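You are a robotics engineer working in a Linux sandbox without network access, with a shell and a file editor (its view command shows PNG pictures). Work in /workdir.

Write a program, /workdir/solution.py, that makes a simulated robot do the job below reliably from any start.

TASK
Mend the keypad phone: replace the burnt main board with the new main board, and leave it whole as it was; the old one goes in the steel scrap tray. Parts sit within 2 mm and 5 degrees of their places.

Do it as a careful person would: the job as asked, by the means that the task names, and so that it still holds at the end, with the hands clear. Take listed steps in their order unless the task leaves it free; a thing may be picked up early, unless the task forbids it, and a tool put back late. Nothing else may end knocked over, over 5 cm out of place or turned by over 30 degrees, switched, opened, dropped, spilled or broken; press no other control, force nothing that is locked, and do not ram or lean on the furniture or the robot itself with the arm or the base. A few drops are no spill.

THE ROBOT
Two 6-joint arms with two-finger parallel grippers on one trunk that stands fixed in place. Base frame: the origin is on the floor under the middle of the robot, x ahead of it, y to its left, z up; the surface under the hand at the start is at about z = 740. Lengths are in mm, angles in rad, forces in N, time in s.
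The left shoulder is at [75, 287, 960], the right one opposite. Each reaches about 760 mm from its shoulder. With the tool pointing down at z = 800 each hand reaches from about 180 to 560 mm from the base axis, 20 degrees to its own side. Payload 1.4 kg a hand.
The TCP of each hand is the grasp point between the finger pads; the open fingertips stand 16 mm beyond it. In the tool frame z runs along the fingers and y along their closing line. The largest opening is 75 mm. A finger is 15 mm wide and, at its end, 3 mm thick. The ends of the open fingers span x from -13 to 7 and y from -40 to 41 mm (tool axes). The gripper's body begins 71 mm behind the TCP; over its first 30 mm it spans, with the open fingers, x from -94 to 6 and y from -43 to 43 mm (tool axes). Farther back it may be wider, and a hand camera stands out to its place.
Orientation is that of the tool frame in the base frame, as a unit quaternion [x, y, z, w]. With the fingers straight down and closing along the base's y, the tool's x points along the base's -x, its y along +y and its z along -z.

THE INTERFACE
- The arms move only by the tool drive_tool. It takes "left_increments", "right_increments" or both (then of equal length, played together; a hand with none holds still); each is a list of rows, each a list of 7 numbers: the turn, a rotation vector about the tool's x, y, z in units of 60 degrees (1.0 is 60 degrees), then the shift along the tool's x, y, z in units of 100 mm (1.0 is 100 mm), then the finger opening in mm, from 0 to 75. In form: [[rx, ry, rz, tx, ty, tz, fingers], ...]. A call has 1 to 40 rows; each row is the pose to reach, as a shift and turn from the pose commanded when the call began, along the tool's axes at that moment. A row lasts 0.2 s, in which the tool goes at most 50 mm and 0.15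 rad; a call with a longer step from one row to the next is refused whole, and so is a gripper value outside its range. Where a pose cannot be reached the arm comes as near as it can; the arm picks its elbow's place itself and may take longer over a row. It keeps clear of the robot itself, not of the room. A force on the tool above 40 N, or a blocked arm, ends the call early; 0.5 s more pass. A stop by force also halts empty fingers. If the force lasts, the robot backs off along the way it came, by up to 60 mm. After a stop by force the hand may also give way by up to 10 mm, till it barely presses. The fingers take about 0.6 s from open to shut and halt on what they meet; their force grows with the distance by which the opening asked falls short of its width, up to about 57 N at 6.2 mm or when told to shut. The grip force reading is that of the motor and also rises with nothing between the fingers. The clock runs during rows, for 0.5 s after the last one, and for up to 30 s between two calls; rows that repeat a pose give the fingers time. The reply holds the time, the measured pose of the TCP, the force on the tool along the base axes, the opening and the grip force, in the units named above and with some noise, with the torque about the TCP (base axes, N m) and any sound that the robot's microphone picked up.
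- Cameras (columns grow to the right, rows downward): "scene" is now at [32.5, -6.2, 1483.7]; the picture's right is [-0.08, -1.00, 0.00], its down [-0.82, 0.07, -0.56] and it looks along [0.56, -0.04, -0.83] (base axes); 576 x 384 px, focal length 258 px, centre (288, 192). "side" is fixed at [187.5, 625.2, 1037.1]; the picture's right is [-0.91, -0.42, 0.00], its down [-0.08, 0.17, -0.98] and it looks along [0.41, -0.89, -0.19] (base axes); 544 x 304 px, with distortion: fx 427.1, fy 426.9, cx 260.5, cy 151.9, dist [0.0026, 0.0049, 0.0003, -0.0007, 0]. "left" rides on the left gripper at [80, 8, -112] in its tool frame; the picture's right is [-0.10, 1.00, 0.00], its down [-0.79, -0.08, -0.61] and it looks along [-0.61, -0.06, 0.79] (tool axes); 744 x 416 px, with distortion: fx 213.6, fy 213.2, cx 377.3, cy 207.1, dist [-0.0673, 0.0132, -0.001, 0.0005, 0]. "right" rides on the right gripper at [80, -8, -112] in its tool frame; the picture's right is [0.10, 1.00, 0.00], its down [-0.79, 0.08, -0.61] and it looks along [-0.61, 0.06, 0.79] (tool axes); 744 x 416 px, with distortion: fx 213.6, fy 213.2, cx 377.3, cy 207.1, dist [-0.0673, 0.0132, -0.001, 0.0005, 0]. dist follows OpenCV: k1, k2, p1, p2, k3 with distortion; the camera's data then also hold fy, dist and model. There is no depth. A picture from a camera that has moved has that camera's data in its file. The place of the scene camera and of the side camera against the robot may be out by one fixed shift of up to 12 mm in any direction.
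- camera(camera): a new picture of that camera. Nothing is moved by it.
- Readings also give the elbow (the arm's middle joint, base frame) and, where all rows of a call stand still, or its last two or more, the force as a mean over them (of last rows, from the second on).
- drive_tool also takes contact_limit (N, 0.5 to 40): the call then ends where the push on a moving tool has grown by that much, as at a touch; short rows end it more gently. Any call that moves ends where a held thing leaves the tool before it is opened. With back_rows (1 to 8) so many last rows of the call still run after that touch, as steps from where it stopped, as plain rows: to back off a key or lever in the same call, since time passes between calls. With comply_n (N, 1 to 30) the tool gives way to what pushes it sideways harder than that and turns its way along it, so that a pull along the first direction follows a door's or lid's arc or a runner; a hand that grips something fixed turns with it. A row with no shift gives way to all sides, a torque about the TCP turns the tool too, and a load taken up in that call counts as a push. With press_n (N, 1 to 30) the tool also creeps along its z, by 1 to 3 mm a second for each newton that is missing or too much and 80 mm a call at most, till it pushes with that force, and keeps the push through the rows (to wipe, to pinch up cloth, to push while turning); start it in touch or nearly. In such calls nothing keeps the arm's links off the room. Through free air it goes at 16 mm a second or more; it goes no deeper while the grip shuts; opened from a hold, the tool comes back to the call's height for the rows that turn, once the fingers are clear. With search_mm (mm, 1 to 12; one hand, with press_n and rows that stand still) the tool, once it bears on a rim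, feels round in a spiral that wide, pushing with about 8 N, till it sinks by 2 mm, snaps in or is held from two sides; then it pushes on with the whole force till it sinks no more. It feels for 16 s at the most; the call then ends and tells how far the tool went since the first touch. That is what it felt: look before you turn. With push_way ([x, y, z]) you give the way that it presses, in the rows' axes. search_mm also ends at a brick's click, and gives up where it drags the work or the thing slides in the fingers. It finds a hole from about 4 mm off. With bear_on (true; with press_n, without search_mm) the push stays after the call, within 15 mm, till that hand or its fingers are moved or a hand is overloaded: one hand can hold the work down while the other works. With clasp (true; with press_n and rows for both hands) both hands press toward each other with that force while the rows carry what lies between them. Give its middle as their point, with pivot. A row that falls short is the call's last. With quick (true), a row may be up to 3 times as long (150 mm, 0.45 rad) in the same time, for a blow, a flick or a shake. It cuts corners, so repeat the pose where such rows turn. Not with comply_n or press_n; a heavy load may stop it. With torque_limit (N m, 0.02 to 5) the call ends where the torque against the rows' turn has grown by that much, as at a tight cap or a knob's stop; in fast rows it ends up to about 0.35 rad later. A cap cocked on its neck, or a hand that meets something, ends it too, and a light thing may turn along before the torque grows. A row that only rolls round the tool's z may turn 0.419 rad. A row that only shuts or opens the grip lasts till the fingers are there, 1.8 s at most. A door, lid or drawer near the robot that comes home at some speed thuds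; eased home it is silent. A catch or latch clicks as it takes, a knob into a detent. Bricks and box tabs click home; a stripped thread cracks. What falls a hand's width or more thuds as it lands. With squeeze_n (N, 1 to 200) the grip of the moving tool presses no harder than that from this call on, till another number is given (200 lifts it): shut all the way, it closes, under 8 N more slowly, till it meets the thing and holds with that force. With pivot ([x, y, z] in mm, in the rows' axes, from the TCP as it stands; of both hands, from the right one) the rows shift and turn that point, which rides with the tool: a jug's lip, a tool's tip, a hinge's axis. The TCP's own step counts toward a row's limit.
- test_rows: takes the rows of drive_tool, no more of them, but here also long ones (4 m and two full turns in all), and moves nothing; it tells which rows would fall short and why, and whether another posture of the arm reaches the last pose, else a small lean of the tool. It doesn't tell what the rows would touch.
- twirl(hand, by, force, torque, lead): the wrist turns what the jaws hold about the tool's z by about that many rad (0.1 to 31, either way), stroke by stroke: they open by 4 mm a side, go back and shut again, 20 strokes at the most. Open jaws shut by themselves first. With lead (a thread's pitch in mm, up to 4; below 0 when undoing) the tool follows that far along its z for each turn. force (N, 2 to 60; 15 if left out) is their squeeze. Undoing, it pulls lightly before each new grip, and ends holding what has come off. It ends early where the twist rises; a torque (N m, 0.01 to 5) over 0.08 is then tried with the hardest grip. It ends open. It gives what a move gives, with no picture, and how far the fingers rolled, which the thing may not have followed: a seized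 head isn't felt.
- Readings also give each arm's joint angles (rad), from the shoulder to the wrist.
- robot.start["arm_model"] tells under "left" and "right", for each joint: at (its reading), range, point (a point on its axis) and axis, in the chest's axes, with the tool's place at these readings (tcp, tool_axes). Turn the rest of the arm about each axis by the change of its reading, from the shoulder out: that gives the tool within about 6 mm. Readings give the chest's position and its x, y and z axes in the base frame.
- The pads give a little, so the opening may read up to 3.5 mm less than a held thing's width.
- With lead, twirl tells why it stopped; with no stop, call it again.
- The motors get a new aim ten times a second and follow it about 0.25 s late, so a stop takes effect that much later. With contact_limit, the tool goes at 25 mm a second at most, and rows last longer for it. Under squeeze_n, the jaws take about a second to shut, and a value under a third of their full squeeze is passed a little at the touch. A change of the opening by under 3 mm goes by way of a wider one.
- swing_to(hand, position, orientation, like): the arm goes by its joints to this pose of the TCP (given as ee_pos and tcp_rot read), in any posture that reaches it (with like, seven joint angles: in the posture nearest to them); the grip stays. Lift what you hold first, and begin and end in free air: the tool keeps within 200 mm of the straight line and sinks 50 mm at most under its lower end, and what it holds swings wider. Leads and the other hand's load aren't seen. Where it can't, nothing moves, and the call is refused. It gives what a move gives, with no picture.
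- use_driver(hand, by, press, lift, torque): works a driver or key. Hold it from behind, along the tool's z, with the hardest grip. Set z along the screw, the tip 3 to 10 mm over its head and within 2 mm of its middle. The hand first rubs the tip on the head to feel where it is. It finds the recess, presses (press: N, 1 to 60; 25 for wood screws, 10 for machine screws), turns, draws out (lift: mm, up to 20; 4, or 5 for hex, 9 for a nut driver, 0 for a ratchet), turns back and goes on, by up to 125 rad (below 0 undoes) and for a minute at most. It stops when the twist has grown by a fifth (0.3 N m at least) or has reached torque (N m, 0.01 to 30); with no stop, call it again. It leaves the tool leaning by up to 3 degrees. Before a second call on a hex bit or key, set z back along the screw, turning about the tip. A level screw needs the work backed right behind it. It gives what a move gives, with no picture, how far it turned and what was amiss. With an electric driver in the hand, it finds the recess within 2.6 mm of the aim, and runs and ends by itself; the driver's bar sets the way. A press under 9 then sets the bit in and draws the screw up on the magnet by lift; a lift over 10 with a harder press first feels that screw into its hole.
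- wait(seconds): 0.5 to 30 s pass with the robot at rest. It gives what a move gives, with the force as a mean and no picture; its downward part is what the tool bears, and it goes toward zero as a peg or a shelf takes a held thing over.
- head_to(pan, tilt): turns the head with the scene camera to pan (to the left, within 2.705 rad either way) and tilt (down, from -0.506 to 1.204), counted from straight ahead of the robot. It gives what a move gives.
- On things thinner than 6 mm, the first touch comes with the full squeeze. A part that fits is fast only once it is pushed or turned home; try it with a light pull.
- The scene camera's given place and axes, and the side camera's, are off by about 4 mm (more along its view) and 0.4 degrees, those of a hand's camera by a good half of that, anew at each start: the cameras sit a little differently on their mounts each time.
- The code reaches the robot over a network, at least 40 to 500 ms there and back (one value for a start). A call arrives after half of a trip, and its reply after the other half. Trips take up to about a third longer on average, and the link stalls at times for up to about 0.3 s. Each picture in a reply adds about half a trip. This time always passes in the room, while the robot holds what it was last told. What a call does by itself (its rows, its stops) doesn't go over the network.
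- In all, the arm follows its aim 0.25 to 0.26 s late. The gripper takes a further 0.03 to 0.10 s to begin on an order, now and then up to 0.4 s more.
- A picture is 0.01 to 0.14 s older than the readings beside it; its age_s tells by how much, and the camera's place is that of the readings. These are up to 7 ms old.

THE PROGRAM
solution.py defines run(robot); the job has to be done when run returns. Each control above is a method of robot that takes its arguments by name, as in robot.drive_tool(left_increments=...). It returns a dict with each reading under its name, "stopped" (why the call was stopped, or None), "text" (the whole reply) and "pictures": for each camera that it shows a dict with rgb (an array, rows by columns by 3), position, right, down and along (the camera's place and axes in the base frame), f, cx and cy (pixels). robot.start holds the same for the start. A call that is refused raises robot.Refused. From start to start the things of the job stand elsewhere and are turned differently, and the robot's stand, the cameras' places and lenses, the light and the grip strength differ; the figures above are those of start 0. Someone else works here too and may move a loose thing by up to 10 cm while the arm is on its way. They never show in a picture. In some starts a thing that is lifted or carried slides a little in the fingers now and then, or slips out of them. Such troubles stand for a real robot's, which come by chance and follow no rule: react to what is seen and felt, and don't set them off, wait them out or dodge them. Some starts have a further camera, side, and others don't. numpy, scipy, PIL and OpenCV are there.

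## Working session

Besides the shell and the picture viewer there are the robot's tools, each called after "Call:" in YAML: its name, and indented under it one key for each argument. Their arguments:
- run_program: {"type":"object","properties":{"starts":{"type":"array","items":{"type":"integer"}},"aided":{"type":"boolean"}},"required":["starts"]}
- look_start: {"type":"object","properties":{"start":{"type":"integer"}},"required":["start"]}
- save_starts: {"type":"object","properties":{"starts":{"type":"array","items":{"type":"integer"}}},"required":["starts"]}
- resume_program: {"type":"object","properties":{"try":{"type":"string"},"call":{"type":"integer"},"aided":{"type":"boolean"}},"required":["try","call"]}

Start 0 reads:
clock: 0.0
left_ee_pos: [257.7, 88.4, 1022.5]
left_tcp_rot: [0.001, 1.0, -0.003, -0.001]
left_force: [-0.6, -0.1, -0.5]
left_torque: [0.01, 0.0, 0.01]
left_grip_width: 74.9
left_grasp_force: 0.0
left_joint angles: [0.716, 0.199, 0.0, 1.435, 1.504, 1.566, 0.714]
left_elbow: [117.0, 252.0, 1216.9]
right_ee_pos: [297.4, -150.8, 1027.4]
right_tcp_rot: [-0.001, 1.0, 0.002, -0.003]
right_force: [-0.4, 0.1, 0.4]
right_torque: [-0.01, -0.05, 0.0]
right_grip_width: 74.8
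right_grasp_force: 0.1
right_joint angles: [0.485, 0.195, 0.0, 1.421, 1.525, 1.566, 0.483]
right_elbow: [124.5, -269.5, 1222.6]
chest position: [-0.0, 0.1, 960.0]
chest axes: [[1.0, 0.0, 0.0], [0.0, 1.0, 0.0], [0.0, 0.0, 1.0]]
head pan, tilt: [-0.079, 0.974]
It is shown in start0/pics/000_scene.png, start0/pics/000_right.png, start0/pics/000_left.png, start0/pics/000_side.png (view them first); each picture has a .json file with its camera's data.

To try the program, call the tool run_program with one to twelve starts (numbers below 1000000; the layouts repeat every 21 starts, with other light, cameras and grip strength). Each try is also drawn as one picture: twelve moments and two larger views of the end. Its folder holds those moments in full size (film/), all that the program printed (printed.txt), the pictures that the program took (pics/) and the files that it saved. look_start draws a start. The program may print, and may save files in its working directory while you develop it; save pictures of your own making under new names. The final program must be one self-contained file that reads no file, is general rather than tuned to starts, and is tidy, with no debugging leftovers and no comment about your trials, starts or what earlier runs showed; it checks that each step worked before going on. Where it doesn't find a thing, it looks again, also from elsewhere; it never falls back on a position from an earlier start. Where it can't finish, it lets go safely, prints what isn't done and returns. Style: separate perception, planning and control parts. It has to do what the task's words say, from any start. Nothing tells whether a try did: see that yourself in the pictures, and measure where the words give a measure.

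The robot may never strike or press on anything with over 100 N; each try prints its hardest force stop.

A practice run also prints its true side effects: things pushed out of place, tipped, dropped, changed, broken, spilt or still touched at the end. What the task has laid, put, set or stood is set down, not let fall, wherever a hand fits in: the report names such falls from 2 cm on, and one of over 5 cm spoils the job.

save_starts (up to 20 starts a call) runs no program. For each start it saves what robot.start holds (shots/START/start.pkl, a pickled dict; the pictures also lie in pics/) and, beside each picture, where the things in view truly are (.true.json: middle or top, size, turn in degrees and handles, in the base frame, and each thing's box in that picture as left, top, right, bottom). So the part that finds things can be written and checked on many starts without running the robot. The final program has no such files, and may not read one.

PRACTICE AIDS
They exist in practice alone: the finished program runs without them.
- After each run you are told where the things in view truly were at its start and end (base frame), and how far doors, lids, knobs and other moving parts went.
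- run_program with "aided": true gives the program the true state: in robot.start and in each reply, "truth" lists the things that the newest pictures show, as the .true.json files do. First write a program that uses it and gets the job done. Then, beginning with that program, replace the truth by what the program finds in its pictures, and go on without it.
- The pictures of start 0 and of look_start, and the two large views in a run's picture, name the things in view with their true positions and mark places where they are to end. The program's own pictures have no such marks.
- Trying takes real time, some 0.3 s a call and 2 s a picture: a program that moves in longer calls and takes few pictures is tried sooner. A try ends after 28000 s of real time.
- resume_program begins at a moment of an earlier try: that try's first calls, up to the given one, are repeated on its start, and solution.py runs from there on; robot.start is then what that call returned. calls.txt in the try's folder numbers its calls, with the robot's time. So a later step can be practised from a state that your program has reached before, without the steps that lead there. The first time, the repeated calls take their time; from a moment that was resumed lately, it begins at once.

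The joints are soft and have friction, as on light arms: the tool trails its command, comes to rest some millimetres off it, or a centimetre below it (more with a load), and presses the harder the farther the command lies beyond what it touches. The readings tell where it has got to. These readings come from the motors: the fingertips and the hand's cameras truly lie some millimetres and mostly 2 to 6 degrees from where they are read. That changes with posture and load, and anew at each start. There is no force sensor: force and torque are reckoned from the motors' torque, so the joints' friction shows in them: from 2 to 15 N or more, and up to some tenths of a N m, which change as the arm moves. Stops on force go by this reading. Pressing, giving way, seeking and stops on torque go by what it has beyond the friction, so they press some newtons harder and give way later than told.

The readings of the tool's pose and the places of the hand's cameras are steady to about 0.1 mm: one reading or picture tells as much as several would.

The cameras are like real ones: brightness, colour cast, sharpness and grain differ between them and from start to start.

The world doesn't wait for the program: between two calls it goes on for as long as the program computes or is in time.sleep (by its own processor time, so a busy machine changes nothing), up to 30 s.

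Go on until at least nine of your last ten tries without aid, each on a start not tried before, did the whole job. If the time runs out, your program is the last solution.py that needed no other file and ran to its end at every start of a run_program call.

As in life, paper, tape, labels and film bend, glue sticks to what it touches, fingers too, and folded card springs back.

```bash
cd /workdir; ls -laR . | head -60; cat start0/pics/*.json; nproc; free -g; python3 -V; pip list 2>/dev/null
```

```text
.:
total 16
drwxr-xr-x  4 agent agent 4096 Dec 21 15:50 .
drwxr-xr-x 22 root  root  4096 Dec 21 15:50 ..
drwxr-xr-x  2 agent agent 4096 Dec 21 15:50 pics
drwxr-xr-x  3 agent agent 4096 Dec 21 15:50 start0

./pics:
total 8
drwxr-xr-x 2 agent agent 4096 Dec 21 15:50 .
drwxr-xr-x 4 agent agent 4096 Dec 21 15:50 ..

./start0:
total 12
drwxr-xr-x 3 agent agent 4096 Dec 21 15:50 .
drwxr-xr-x 4 agent agent 4096 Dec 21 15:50 ..
drwxr-xr-x 2 agent agent 4096 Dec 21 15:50 pics

./start0/pics:
total 1252
drwxr-xr-x 2 agent agent   4096 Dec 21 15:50 .
drwxr-xr-x 3 agent agent   4096 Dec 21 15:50 ..
-rw-r--r-- 1 agent agent    273 Jan  1  1970 000_left.json
-rw-r--r-- 1 agent agent 369258 Jan  1  1970 000_left.png
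-rw-r--r-- 1 agent agent    272 Jan  1  1970 000_right.json
-rw-r--r-- 1 agent agent 378105 Jan  1  1970 000_right.png
-rw-r--r-- 1 agent agent    194 Jan  1  1970 000_scene.json
-rw-r--r-- 1 agent agent 282700 Jan  1  1970 000_scene.png
-rw-r--r-- 1 agent agent    275 Jan  1  1970 000_side.json
-rw-r--r-- 1 agent agent 214233 Jan  1  1970 000_side.png
{"position": [178.0, 96.7, 1134.9], "right": [0.0992, 0.995, -0.0061], "down": [0.7889, -0.075, 0.6099], "along": [0.6064, -0.0654, -0.7924], "f": 213.6, "cx": 377.3, "cy": 207.1, "fy": 213.2, "dist": [-0.0673, 0.0132, -0.001, 0.0005, 0], "model": "radial", "age_s": 0.078}{"position": [218.5, -158.9, 1139.9], "right": [-0.0992, 0.9951, 0.0048], "down": [0.7904, 0.0758, 0.608], "along": [0.6045, 0.0641, -0.794], "f": 213.6, "cx": 377.3, "cy": 207.1, "fy": 213.2, "dist": [-0.0673, 0.0132, -0.001, 0.0005, 0], "model": "radial", "age_s": 0.09}{"position": [32.5, -6.2, 1483.7], "right": [-0.079, -0.9969, 0.0], "down": [-0.8242, 0.0653, -0.5625], "along": [0.5608, -0.0444, -0.8268], "f": 258.2, "cx": 288.0, "cy": 192.0, "age_s": 0.095}{"position": [187.5, 625.2, 1037.1], "right": [-0.9086, -0.4176, 0.0], "down": [-0.0775, 0.1687, -0.9826], "along": [0.4103, -0.8928, -0.1857], "f": 427.1, "cx": 260.5, "cy": 151.9, "fy": 426.9, "dist": [0.0026, 0.0049, 0.0003, -0.0007, 0], "model": "radial", "age_s": 0.077}2
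               total        used        free      shared  buff/cache   available
Mem:               3           0           3           0           0           3
Swap:              0           0           0
Python 3.13.15
```

View /workdir/start0/pics/000_scene.png

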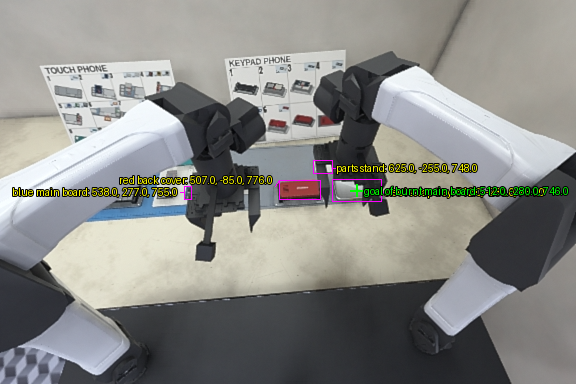

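View /workdir/start0/pics/000_right.png

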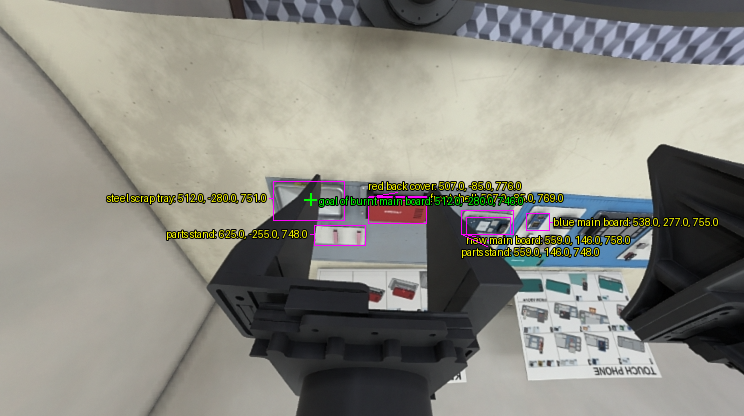

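View /workdir/start0/pics/000_left.png

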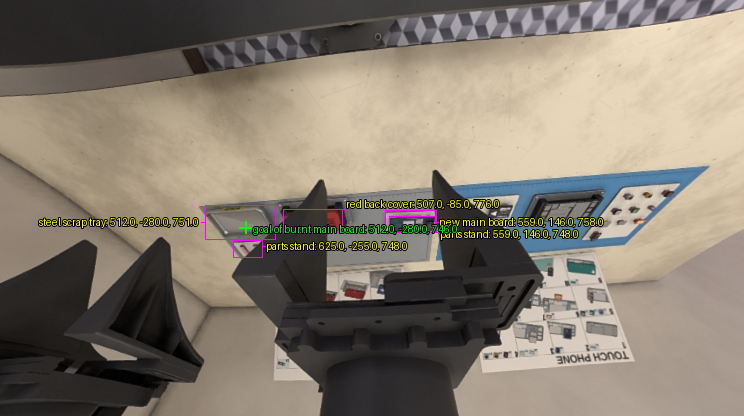

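View /workdir/start0/pics/000_side.png

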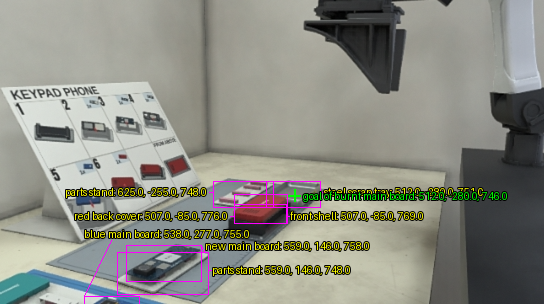

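Call:
save_starts:
  starts: [0,1,2,3,4,5,6,7,8,9,10,11,12,13,14,15,16,17,18,19]

```text
shots/0: start.pkl, pics/000_scene.true.json, pics/000_right.true.json, pics/000_left.true.json, pics/000_side.true.json
shots/1: start.pkl, pics/000_scene.true.json, pics/000_right.true.json, pics/000_left.true.json, pics/000_side.true.json
shots/2: start.pkl, pics/000_scene.true.json, pics/000_right.true.json, pics/000_left.true.json, pics/000_side.true.json
shots/3: start.pkl, pics/000_scene.true.json, pics/000_right.true.json, pics/000_left.true.json, pics/000_side.true.json
shots/4: start.pkl, pics/000_scene.true.json, pics/000_right.true.json, pics/000_left.true.json, pics/000_side.true.json
shots/5: start.pkl, pics/000_scene.true.json, pics/000_right.true.json, pics/000_left.true.json, pics/000_side.true.json
shots/6: start.pkl, pics/000_scene.true.json, pics/000_right.true.json, pics/000_left.true.json, pics/000_side.true.json
shots/7: start.pkl, pics/000_scene.true.json, pics/000_right.true.json, pics/000_left.true.json, pics/000_side.true.json
shots/8: start.pkl, pics/000_scene.true.json, pics/000_right.true.json, pics/000_left.true.json, pics/000_side.true.json
shots/9: start.pkl, pics/000_scene.true.json, pics/000_right.true.json, pics/000_left.true.json, pics/000_side.true.json
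shots/10: start.pkl, pics/000_scene.true.json, pics/000_right.true.json, pics/000_left.true.json, pics/000_side.true.json
shots/11: start.pkl, pics/000_scene.true.json, pics/000_right.true.json, pics/000_left.true.json, pics/000_side.true.json
shots/12: start.pkl, pics/000_scene.true.json, pics/000_right.true.json, pics/000_left.true.json, pics/000_side.true.json
shots/13: start.pkl, pics/000_scene.true.json, pics/000_right.true.json, pics/000_left.true.json, pics/000_side.true.json
shots/14: start.pkl, pics/000_scene.true.json, pics/000_right.true.json, pics/000_left.true.json, pics/000_side.true.json
shots/15: start.pkl, pics/000_scene.true.json, pics/000_right.true.json, pics/000_left.true.json, pics/000_side.true.json
shots/16: start.pkl, pics/000_scene.true.json, pics/000_right.true.json, pics/000_left.true.json, pics/000_side.true.json
shots/17: start.pkl, pics/000_scene.true.json, pics/000_right.true.json, pics/000_left.true.json, pics/000_side.true.json
shots/18: start.pkl, pics/000_scene.true.json, pics/000_right.true.json, pics/000_left.true.json, pics/000_side.true.json
shots/19: start.pkl, pics/000_scene.true.json, pics/000_right.true.json, pics/000_left.true.json, pics/000_side.true.json
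```

```bash
cd /workdir; ls -R shots | head -40; python3 -c "
import numpy, scipy, cv2, PIL; print(numpy.__version__, scipy.__version__, cv2.__version__, PIL.__version__)"; python3 -c "import matplotlib"; python3 -c "import sklearn"; python3 -c "import torch"; which gcc g++ cc
```

```text
shots:
0
1
10
11
12
13
14
15
16
17
18
19
2
3
4
5
6
7
8
9

shots/0:
pics
start.pkl

shots/0/pics:
000_left.json
000_left.png
000_left.true.json
000_right.json
000_right.png
000_right.true.json
000_scene.json
000_scene.png
000_scene.true.json
000_side.json
000_side.png
000_side.true.json

2.3.5 1.16.1 4.12.0 12.3.0Traceback (most recent call last):
  File "<string>", line 1, in <module>
    import matplotlib
ModuleNotFoundError: No module named 'matplotlib'
Traceback (most recent call last):
  File "<string>", line 1, in <module>
    import sklearn
ModuleNotFoundError: No module named 'sklearn'
Traceback (most recent call last):
  File "<string>", line 1, in <module>
    import torch
ModuleNotFoundError: No module named 'torch'
which: no gcc in (/usr/local/sbin:/usr/local/bin:/usr/sbin:/usr/bin:/sbin:/bin)
which: no g++ in (/usr/local/sbin:/usr/local/bin:/usr/sbin:/usr/bin:/sbin:/bin)
which: no cc in (/usr/local/sbin:/usr/local/bin:/usr/sbin:/usr/bin:/sbin:/bin)
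```

```bash
cd /workdir; for c in scene right left side; do cat shots/0/pics/000_$c.true.json; echo; done; python3 -c "
import pickle
d=pickle.load(open('shots/0/start.pkl','rb'))
for k,v in d.items():
    if k=='pictures':
        for c,p in v.items(): print(c,{a:(b if a!='rgb' else b.shape) for a,b in p.items()})
    else: print(k,v)
"
```

```text
{"time_s": 0.0, "things": [{"name": "new main board", "centre": [559.0, 146.0, 758.0], "size": [114.0, 50.0, 9.0], "yaw": -93.0, "tilt": 0, "foot_top_z": [754.0, 763.0]}, {"name": "front shell", "centre": [507.0, -85.0, 769.0], "size": [127.0, 59.0, 6.0], "yaw": -90.0, "tilt": 0, "foot_top_z": [766.0, 772.0]}, {"name": "red back cover", "centre": [507.0, -85.0, 776.0], "size": [128.0, 60.0, 11.0], "yaw": -90.0, "tilt": 0, "foot_top_z": [770.0, 781.0], "box": [279, 180, 320, 199]}, {"name": "scrap", "top": [512.0, -280.0, 746.0], "size": [144.0, 84.0], "yaw": -90.0}, {"name": "steel scrap tray", "centre": [512.0, -280.0, 751.0], "size": [150.0, 90.0, 18.0], "yaw": -90.0, "tilt": 0, "foot_top_z": [742.0, 760.0], "box": [332, 179, 381, 201]}, {"name": "parts stand", "centre": [559.0, 146.0, 748.0], "size": [130.0, 70.0, 12.0], "yaw": -93.0, "tilt": 0, "foot_top_z": [742.0, 754.0]}, {"name": "blue main board", "centre": [538.0, 277.0, 755.0], "size": [36.0, 54.0, 3.0], "yaw": -90.0, "tilt": 0, "foot_top_z": [754.0, 757.0], "box": [184, 186, 191, 199]}, {"name": "parts stand", "centre": [625.0, -255.0, 748.0], "size": [200.0, 64.0, 12.0], "yaw": -90.0, "tilt": 0, "foot_top_z": [742.0, 754.0], "box": [313, 160, 332, 173]}]}
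{"time_s": 0.0, "things": [{"name": "new main board", "centre": [559.0, 146.0, 758.0], "size": [114.0, 50.0, 9.0], "yaw": -93.0, "tilt": 0, "foot_top_z": [754.0, 763.0], "box": [466, 217, 510, 234]}, {"name": "front shell", "centre": [507.0, -85.0, 769.0], "size": [127.0, 59.0, 6.0], "yaw": -90.0, "tilt": 0, "foot_top_z": [766.0, 772.0], "box": [369, 196, 426, 200]}, {"name": "red back cover", "centre": [507.0, -85.0, 776.0], "size": [128.0, 60.0, 11.0], "yaw": -90.0, "tilt": 0, "foot_top_z": [770.0, 781.0], "box": [368, 197, 426, 223]}, {"name": "scrap", "top": [512.0, -280.0, 746.0], "size": [144.0, 84.0], "yaw": -90.0}, {"name": "steel scrap tray", "centre": [512.0, -280.0, 751.0], "size": [150.0, 90.0, 18.0], "yaw": -90.0, "tilt": 0, "foot_top_z": [742.0, 760.0], "box": [273, 181, 344, 220]}, {"name": "parts stand", "centre": [559.0, 146.0, 748.0], "size": [130.0, 70.0, 12.0], "yaw": -93.0, "tilt": 0, "foot_top_z": [742.0, 754.0], "box": [461, 210, 513, 234]}, {"name": "blue main board", "centre": [538.0, 277.0, 755.0], "size": [36.0, 54.0, 3.0], "yaw": -90.0, "tilt": 0, "foot_top_z": [754.0, 757.0], "box": [526, 213, 549, 230]}, {"name": "parts stand", "centre": [625.0, -255.0, 748.0], "size": [200.0, 64.0, 12.0], "yaw": -90.0, "tilt": 0, "foot_top_z": [742.0, 754.0], "box": [314, 225, 365, 245]}]}
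{"time_s": 0.0, "things": [{"name": "new main board", "centre": [559.0, 146.0, 758.0], "size": [114.0, 50.0, 9.0], "yaw": -93.0, "tilt": 0, "foot_top_z": [754.0, 763.0], "box": [389, 216, 435, 232]}, {"name": "front shell", "centre": [507.0, -85.0, 769.0], "size": [127.0, 59.0, 6.0], "yaw": -90.0, "tilt": 0, "foot_top_z": [766.0, 772.0]}, {"name": "red back cover", "centre": [507.0, -85.0, 776.0], "size": [128.0, 60.0, 11.0], "yaw": -90.0, "tilt": 0, "foot_top_z": [770.0, 781.0], "box": [283, 209, 342, 232]}, {"name": "scrap", "top": [512.0, -280.0, 746.0], "size": [144.0, 84.0], "yaw": -90.0}, {"name": "steel scrap tray", "centre": [512.0, -280.0, 751.0], "size": [150.0, 90.0, 18.0], "yaw": -90.0, "tilt": 0, "foot_top_z": [742.0, 760.0], "box": [205, 205, 275, 239]}, {"name": "parts stand", "centre": [559.0, 146.0, 748.0], "size": [130.0, 70.0, 12.0], "yaw": -93.0, "tilt": 0, "foot_top_z": [742.0, 754.0], "box": [385, 210, 436, 232]}, {"name": "blue main board", "centre": [538.0, 277.0, 755.0], "size": [36.0, 54.0, 3.0], "yaw": -90.0, "tilt": 0, "foot_top_z": [754.0, 757.0]}, {"name": "parts stand", "centre": [625.0, -255.0, 748.0], "size": [200.0, 64.0, 12.0], "yaw": -90.0, "tilt": 0, "foot_top_z": [742.0, 754.0], "box": [233, 240, 262, 257]}]}
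{"time_s": 0.0, "things": [{"name": "new main board", "centre": [559.0, 146.0, 758.0], "size": [114.0, 50.0, 9.0], "yaw": -93.0, "tilt": 0, "foot_top_z": [754.0, 763.0], "box": [126, 245, 201, 281]}, {"name": "front shell", "centre": [507.0, -85.0, 769.0], "size": [127.0, 59.0, 6.0], "yaw": -90.0, "tilt": 0, "foot_top_z": [766.0, 772.0], "box": [234, 204, 286, 223]}, {"name": "red back cover", "centre": [507.0, -85.0, 776.0], "size": [128.0, 60.0, 11.0], "yaw": -90.0, "tilt": 0, "foot_top_z": [770.0, 781.0], "box": [234, 194, 287, 223]}, {"name": "scrap", "top": [512.0, -280.0, 746.0], "size": [144.0, 84.0], "yaw": -90.0}, {"name": "steel scrap tray", "centre": [512.0, -280.0, 751.0], "size": [150.0, 90.0, 18.0], "yaw": -90.0, "tilt": 0, "foot_top_z": [742.0, 760.0], "box": [266, 181, 320, 207]}, {"name": "parts stand", "centre": [559.0, 146.0, 748.0], "size": [130.0, 70.0, 12.0], "yaw": -93.0, "tilt": 0, "foot_top_z": [742.0, 754.0], "box": [117, 252, 208, 294]}, {"name": "blue main board", "centre": [538.0, 277.0, 755.0], "size": [36.0, 54.0, 3.0], "yaw": -90.0, "tilt": 0, "foot_top_z": [754.0, 757.0], "box": [84, 296, 139, 314]}, {"name": "parts stand", "centre": [625.0, -255.0, 748.0], "size": [200.0, 64.0, 12.0], "yaw": -90.0, "tilt": 0, "foot_top_z": [742.0, 754.0], "box": [213, 181, 273, 207]}]}
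stopped None
text clock: 0.0
left_ee_pos: [257.7, 88.4, 1022.5]
left_tcp_rot: [0.001, 1.0, -0.003, -0.001]
left_force: [-0.6, -0.1, -0.5]
left_torque: [0.01, 0.0, 0.01]
left_grip_width: 74.9
left_grasp_force: 0.0
left_joint angles: [0.716, 0.199, 0.0, 1.435, 1.504, 1.566, 0.714]
left_elbow: [117.0, 252.0, 1216.9]
right_ee_pos: [297.4, -150.8, 1027.4]
right_tcp_rot: [-0.001, 1.0, 0.002, -0.003]
right_force: [-0.4, 0.1, 0.4]
right_torque: [-0.01, -0.05, 0.0]
right_grip_width: 74.8
right_grasp_force: 0.1
right_joint angles: [0.485, 0.195, 0.0, 1.421, 1.525, 1.566, 0.483]
right_elbow: [124.5, -269.5, 1222.6]
chest position: [-0.0, 0.1, 960.0]
chest axes: [[1.0, 0.0, 0.0], [0.0, 1.0, 0.0], [0.0, 0.0, 1.0]]
head pan, tilt: [-0.079, 0.974]
clock 0.0
left_ee_pos [257.7, 88.4, 1022.5]
left_tcp_rot [0.001, 1.0, -0.003, -0.001]
left_force [-0.6, -0.1, -0.5]
left_torque [0.01, 0.0, 0.01]
left_grip_width 74.9
left_grasp_force 0.0
left_joint angles [0.716, 0.199, 0.0, 1.435, 1.504, 1.566, 0.714]
left_elbow [117.0, 252.0, 1216.9]
right_ee_pos [297.4, -150.8, 1027.4]
right_tcp_rot [-0.001, 1.0, 0.002, -0.003]
right_force [-0.4, 0.1, 0.4]
right_torque [-0.01, -0.05, 0.0]
right_grip_width 74.8
right_grasp_force 0.1
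right_joint angles [0.485, 0.195, 0.0, 1.421, 1.525, 1.566, 0.483]
right_elbow [124.5, -269.5, 1222.6]
chest position [-0.0, 0.1, 960.0]
chest axes [[1.0, 0.0, 0.0], [0.0, 1.0, 0.0], [0.0, 0.0, 1.0]]
head pan, tilt [-0.079, 0.974]
scene {'position': array([  32.5,   -6.2, 1483.7]), 'right': array([-0.079 , -0.9969,  0.    ]), 'down': array([-0.8242,  0.0653, -0.5625]), 'along': array([ 0.5608, -0.0444, -0.8268]), 'f': 258.2, 'cx': 288.0, 'cy': 192.0, 'age_s': 0.095, 'rgb': (384, 576, 3)}
right {'position': array([ 218.5, -158.9, 1139.9]), 'right': array([-0.0992,  0.9951,  0.0048]), 'down': array([0.7904, 0.0758, 0.608 ]), 'along': array([ 0.6045,  0.0641, -0.794 ]), 'f': 213.6, 'cx': 377.3, 'cy': 207.1, 'fy': 213.2, 'dist': array([-0.0673,  0.0132, -0.001 ,  0.0005,  0.    ]), 'model': 'radial', 'age_s': 0.09, 'rgb': (416, 744, 3)}
left {'position': array([ 178. ,   96.7, 1134.9]), 'right': array([ 0.0992,  0.995 , -0.0061]), 'down': array([ 0.7889, -0.075 ,  0.6099]), 'along': array([ 0.6064, -0.0654, -0.7924]), 'f': 213.6, 'cx': 377.3, 'cy': 207.1, 'fy': 213.2, 'dist': array([-0.0673,  0.0132, -0.001 ,  0.0005,  0.    ]), 'model': 'radial', 'age_s': 0.078, 'rgb': (416, 744, 3)}
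side {'position': array([ 187.5,  625.2, 1037.1]), 'right': array([-0.9086, -0.4176,  0.    ]), 'down': array([-0.0775,  0.1687, -0.9826]), 'along': array([ 0.4103, -0.8928, -0.1857]), 'f': 427.1, 'cx': 260.5, 'cy': 151.9, 'fy': 426.9, 'dist': array([ 0.0026,  0.0049,  0.0003, -0.0007,  0.    ]), 'model': 'radial', 'age_s': 0.077, 'rgb': (304, 544, 3)}
arm_model {'left': {'at': [0.71646, 0.19984, 0.0, 1.43553, 1.5043, 1.56539, 0.71419], 'range': [[-2.58309, 3.01942], [-1.53589, 2.05949], [0.0, 0.0], [0.03491, 3.05433], [-1.53589, 1.53589], [0.03491, 3.10669], [-2.05949, 2.05949]], 'point': [[60.0, 300.0, -40.9], [75.1, 286.8, 0.0], [75.1, 286.8, 0.0], [114.6, 252.4, 258.7], [301.9, 89.3, 302.8], [331.8, 63.3, 228.9], [301.9, 89.1, 193.5]], 'axis': [[0.0, 0.0, -1.0], [0.6567, 0.7542, 0.0], [0.0, 0.0, 0.0], [0.6567, 0.7542, 0.0], [0.6567, 0.7542, 0.0], [0.7542, -0.6567, 0.002], [0.002, 0.0053, 1.0]], 'slides': [False, False, False, False, False, False, False], 'tcp': [257.7, 88.5, 62.6], 'tool_axes': [[-1.0, 0.0023, 0.002], [0.0023, 1.0, -0.0054], [-0.002, -0.0053, -1.0]]}, 'right': {'at': [0.48503, 0.19583, 0.0, 1.4214, 1.52629, 1.56504, 0.48363], 'range': [[-2.58309, 3.01942], [-1.53589, 2.05949], [0.0, 0.0], [0.03491, 3.05433], [-1.53589, 1.53589], [0.03491, 3.10669], [-2.05949, 2.05949]], 'point': [[60.0, -300.0, -40.9], [77.7, -290.7, 0.0], [77.7, -290.7, 0.0], [123.1, -266.7, 259.0], [342.1, -151.3, 307.5], [376.9, -133.0, 233.4], [341.8, -151.3, 198.2]], 'axis': [[0.0, 0.0, 1.0], [-0.4662, 0.8847, 0.0], [0.0, 0.0, 0.0], [-0.4662, 0.8847, 0.0], [-0.4662, 0.8847, 0.0], [-0.8847, -0.4662, 0.0019], [-0.0044, 0.0042, -1.0]], 'slides': [False, False, False, False, False, False, False], 'tcp': [297.3, -150.8, 67.4], 'tool_axes': [[-1.0, -0.0013, 0.0044], [-0.0013, 1.0, 0.0042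], [-0.0044, 0.0042, -1.0]]}}
```

```bash
cd /workdir; mkdir -p tmp; python3 -c "
import cv2,numpy as np
for k in range(2):
  ims=[cv2.imread(f'shots/{i}/pics/000_scene.png') for i in range(k*10,k*10+10)]
  print([i.shape for i in ims])
  ims=[cv2.resize(i,(576,384)) for i in ims]+[np.zeros((384,576,3),np.uint8)]*2
  cv2.imwrite(f'tmp/m{k}.png',np.vstack([np.hstack(ims[r*3:r*3+3]) for r in range(4)]))
"
```

```text
[(384, 576, 3), (384, 576, 3), (384, 576, 3), (384, 576, 3), (384, 576, 3), (384, 576, 3), (384, 576, 3), (384, 576, 3), (384, 576, 3), (384, 576, 3)]
[(384, 576, 3), (384, 576, 3), (384, 576, 3), (384, 576, 3), (384, 576, 3), (384, 576, 3), (384, 576, 3), (384, 576, 3), (384, 576, 3), (384, 576, 3)]
```

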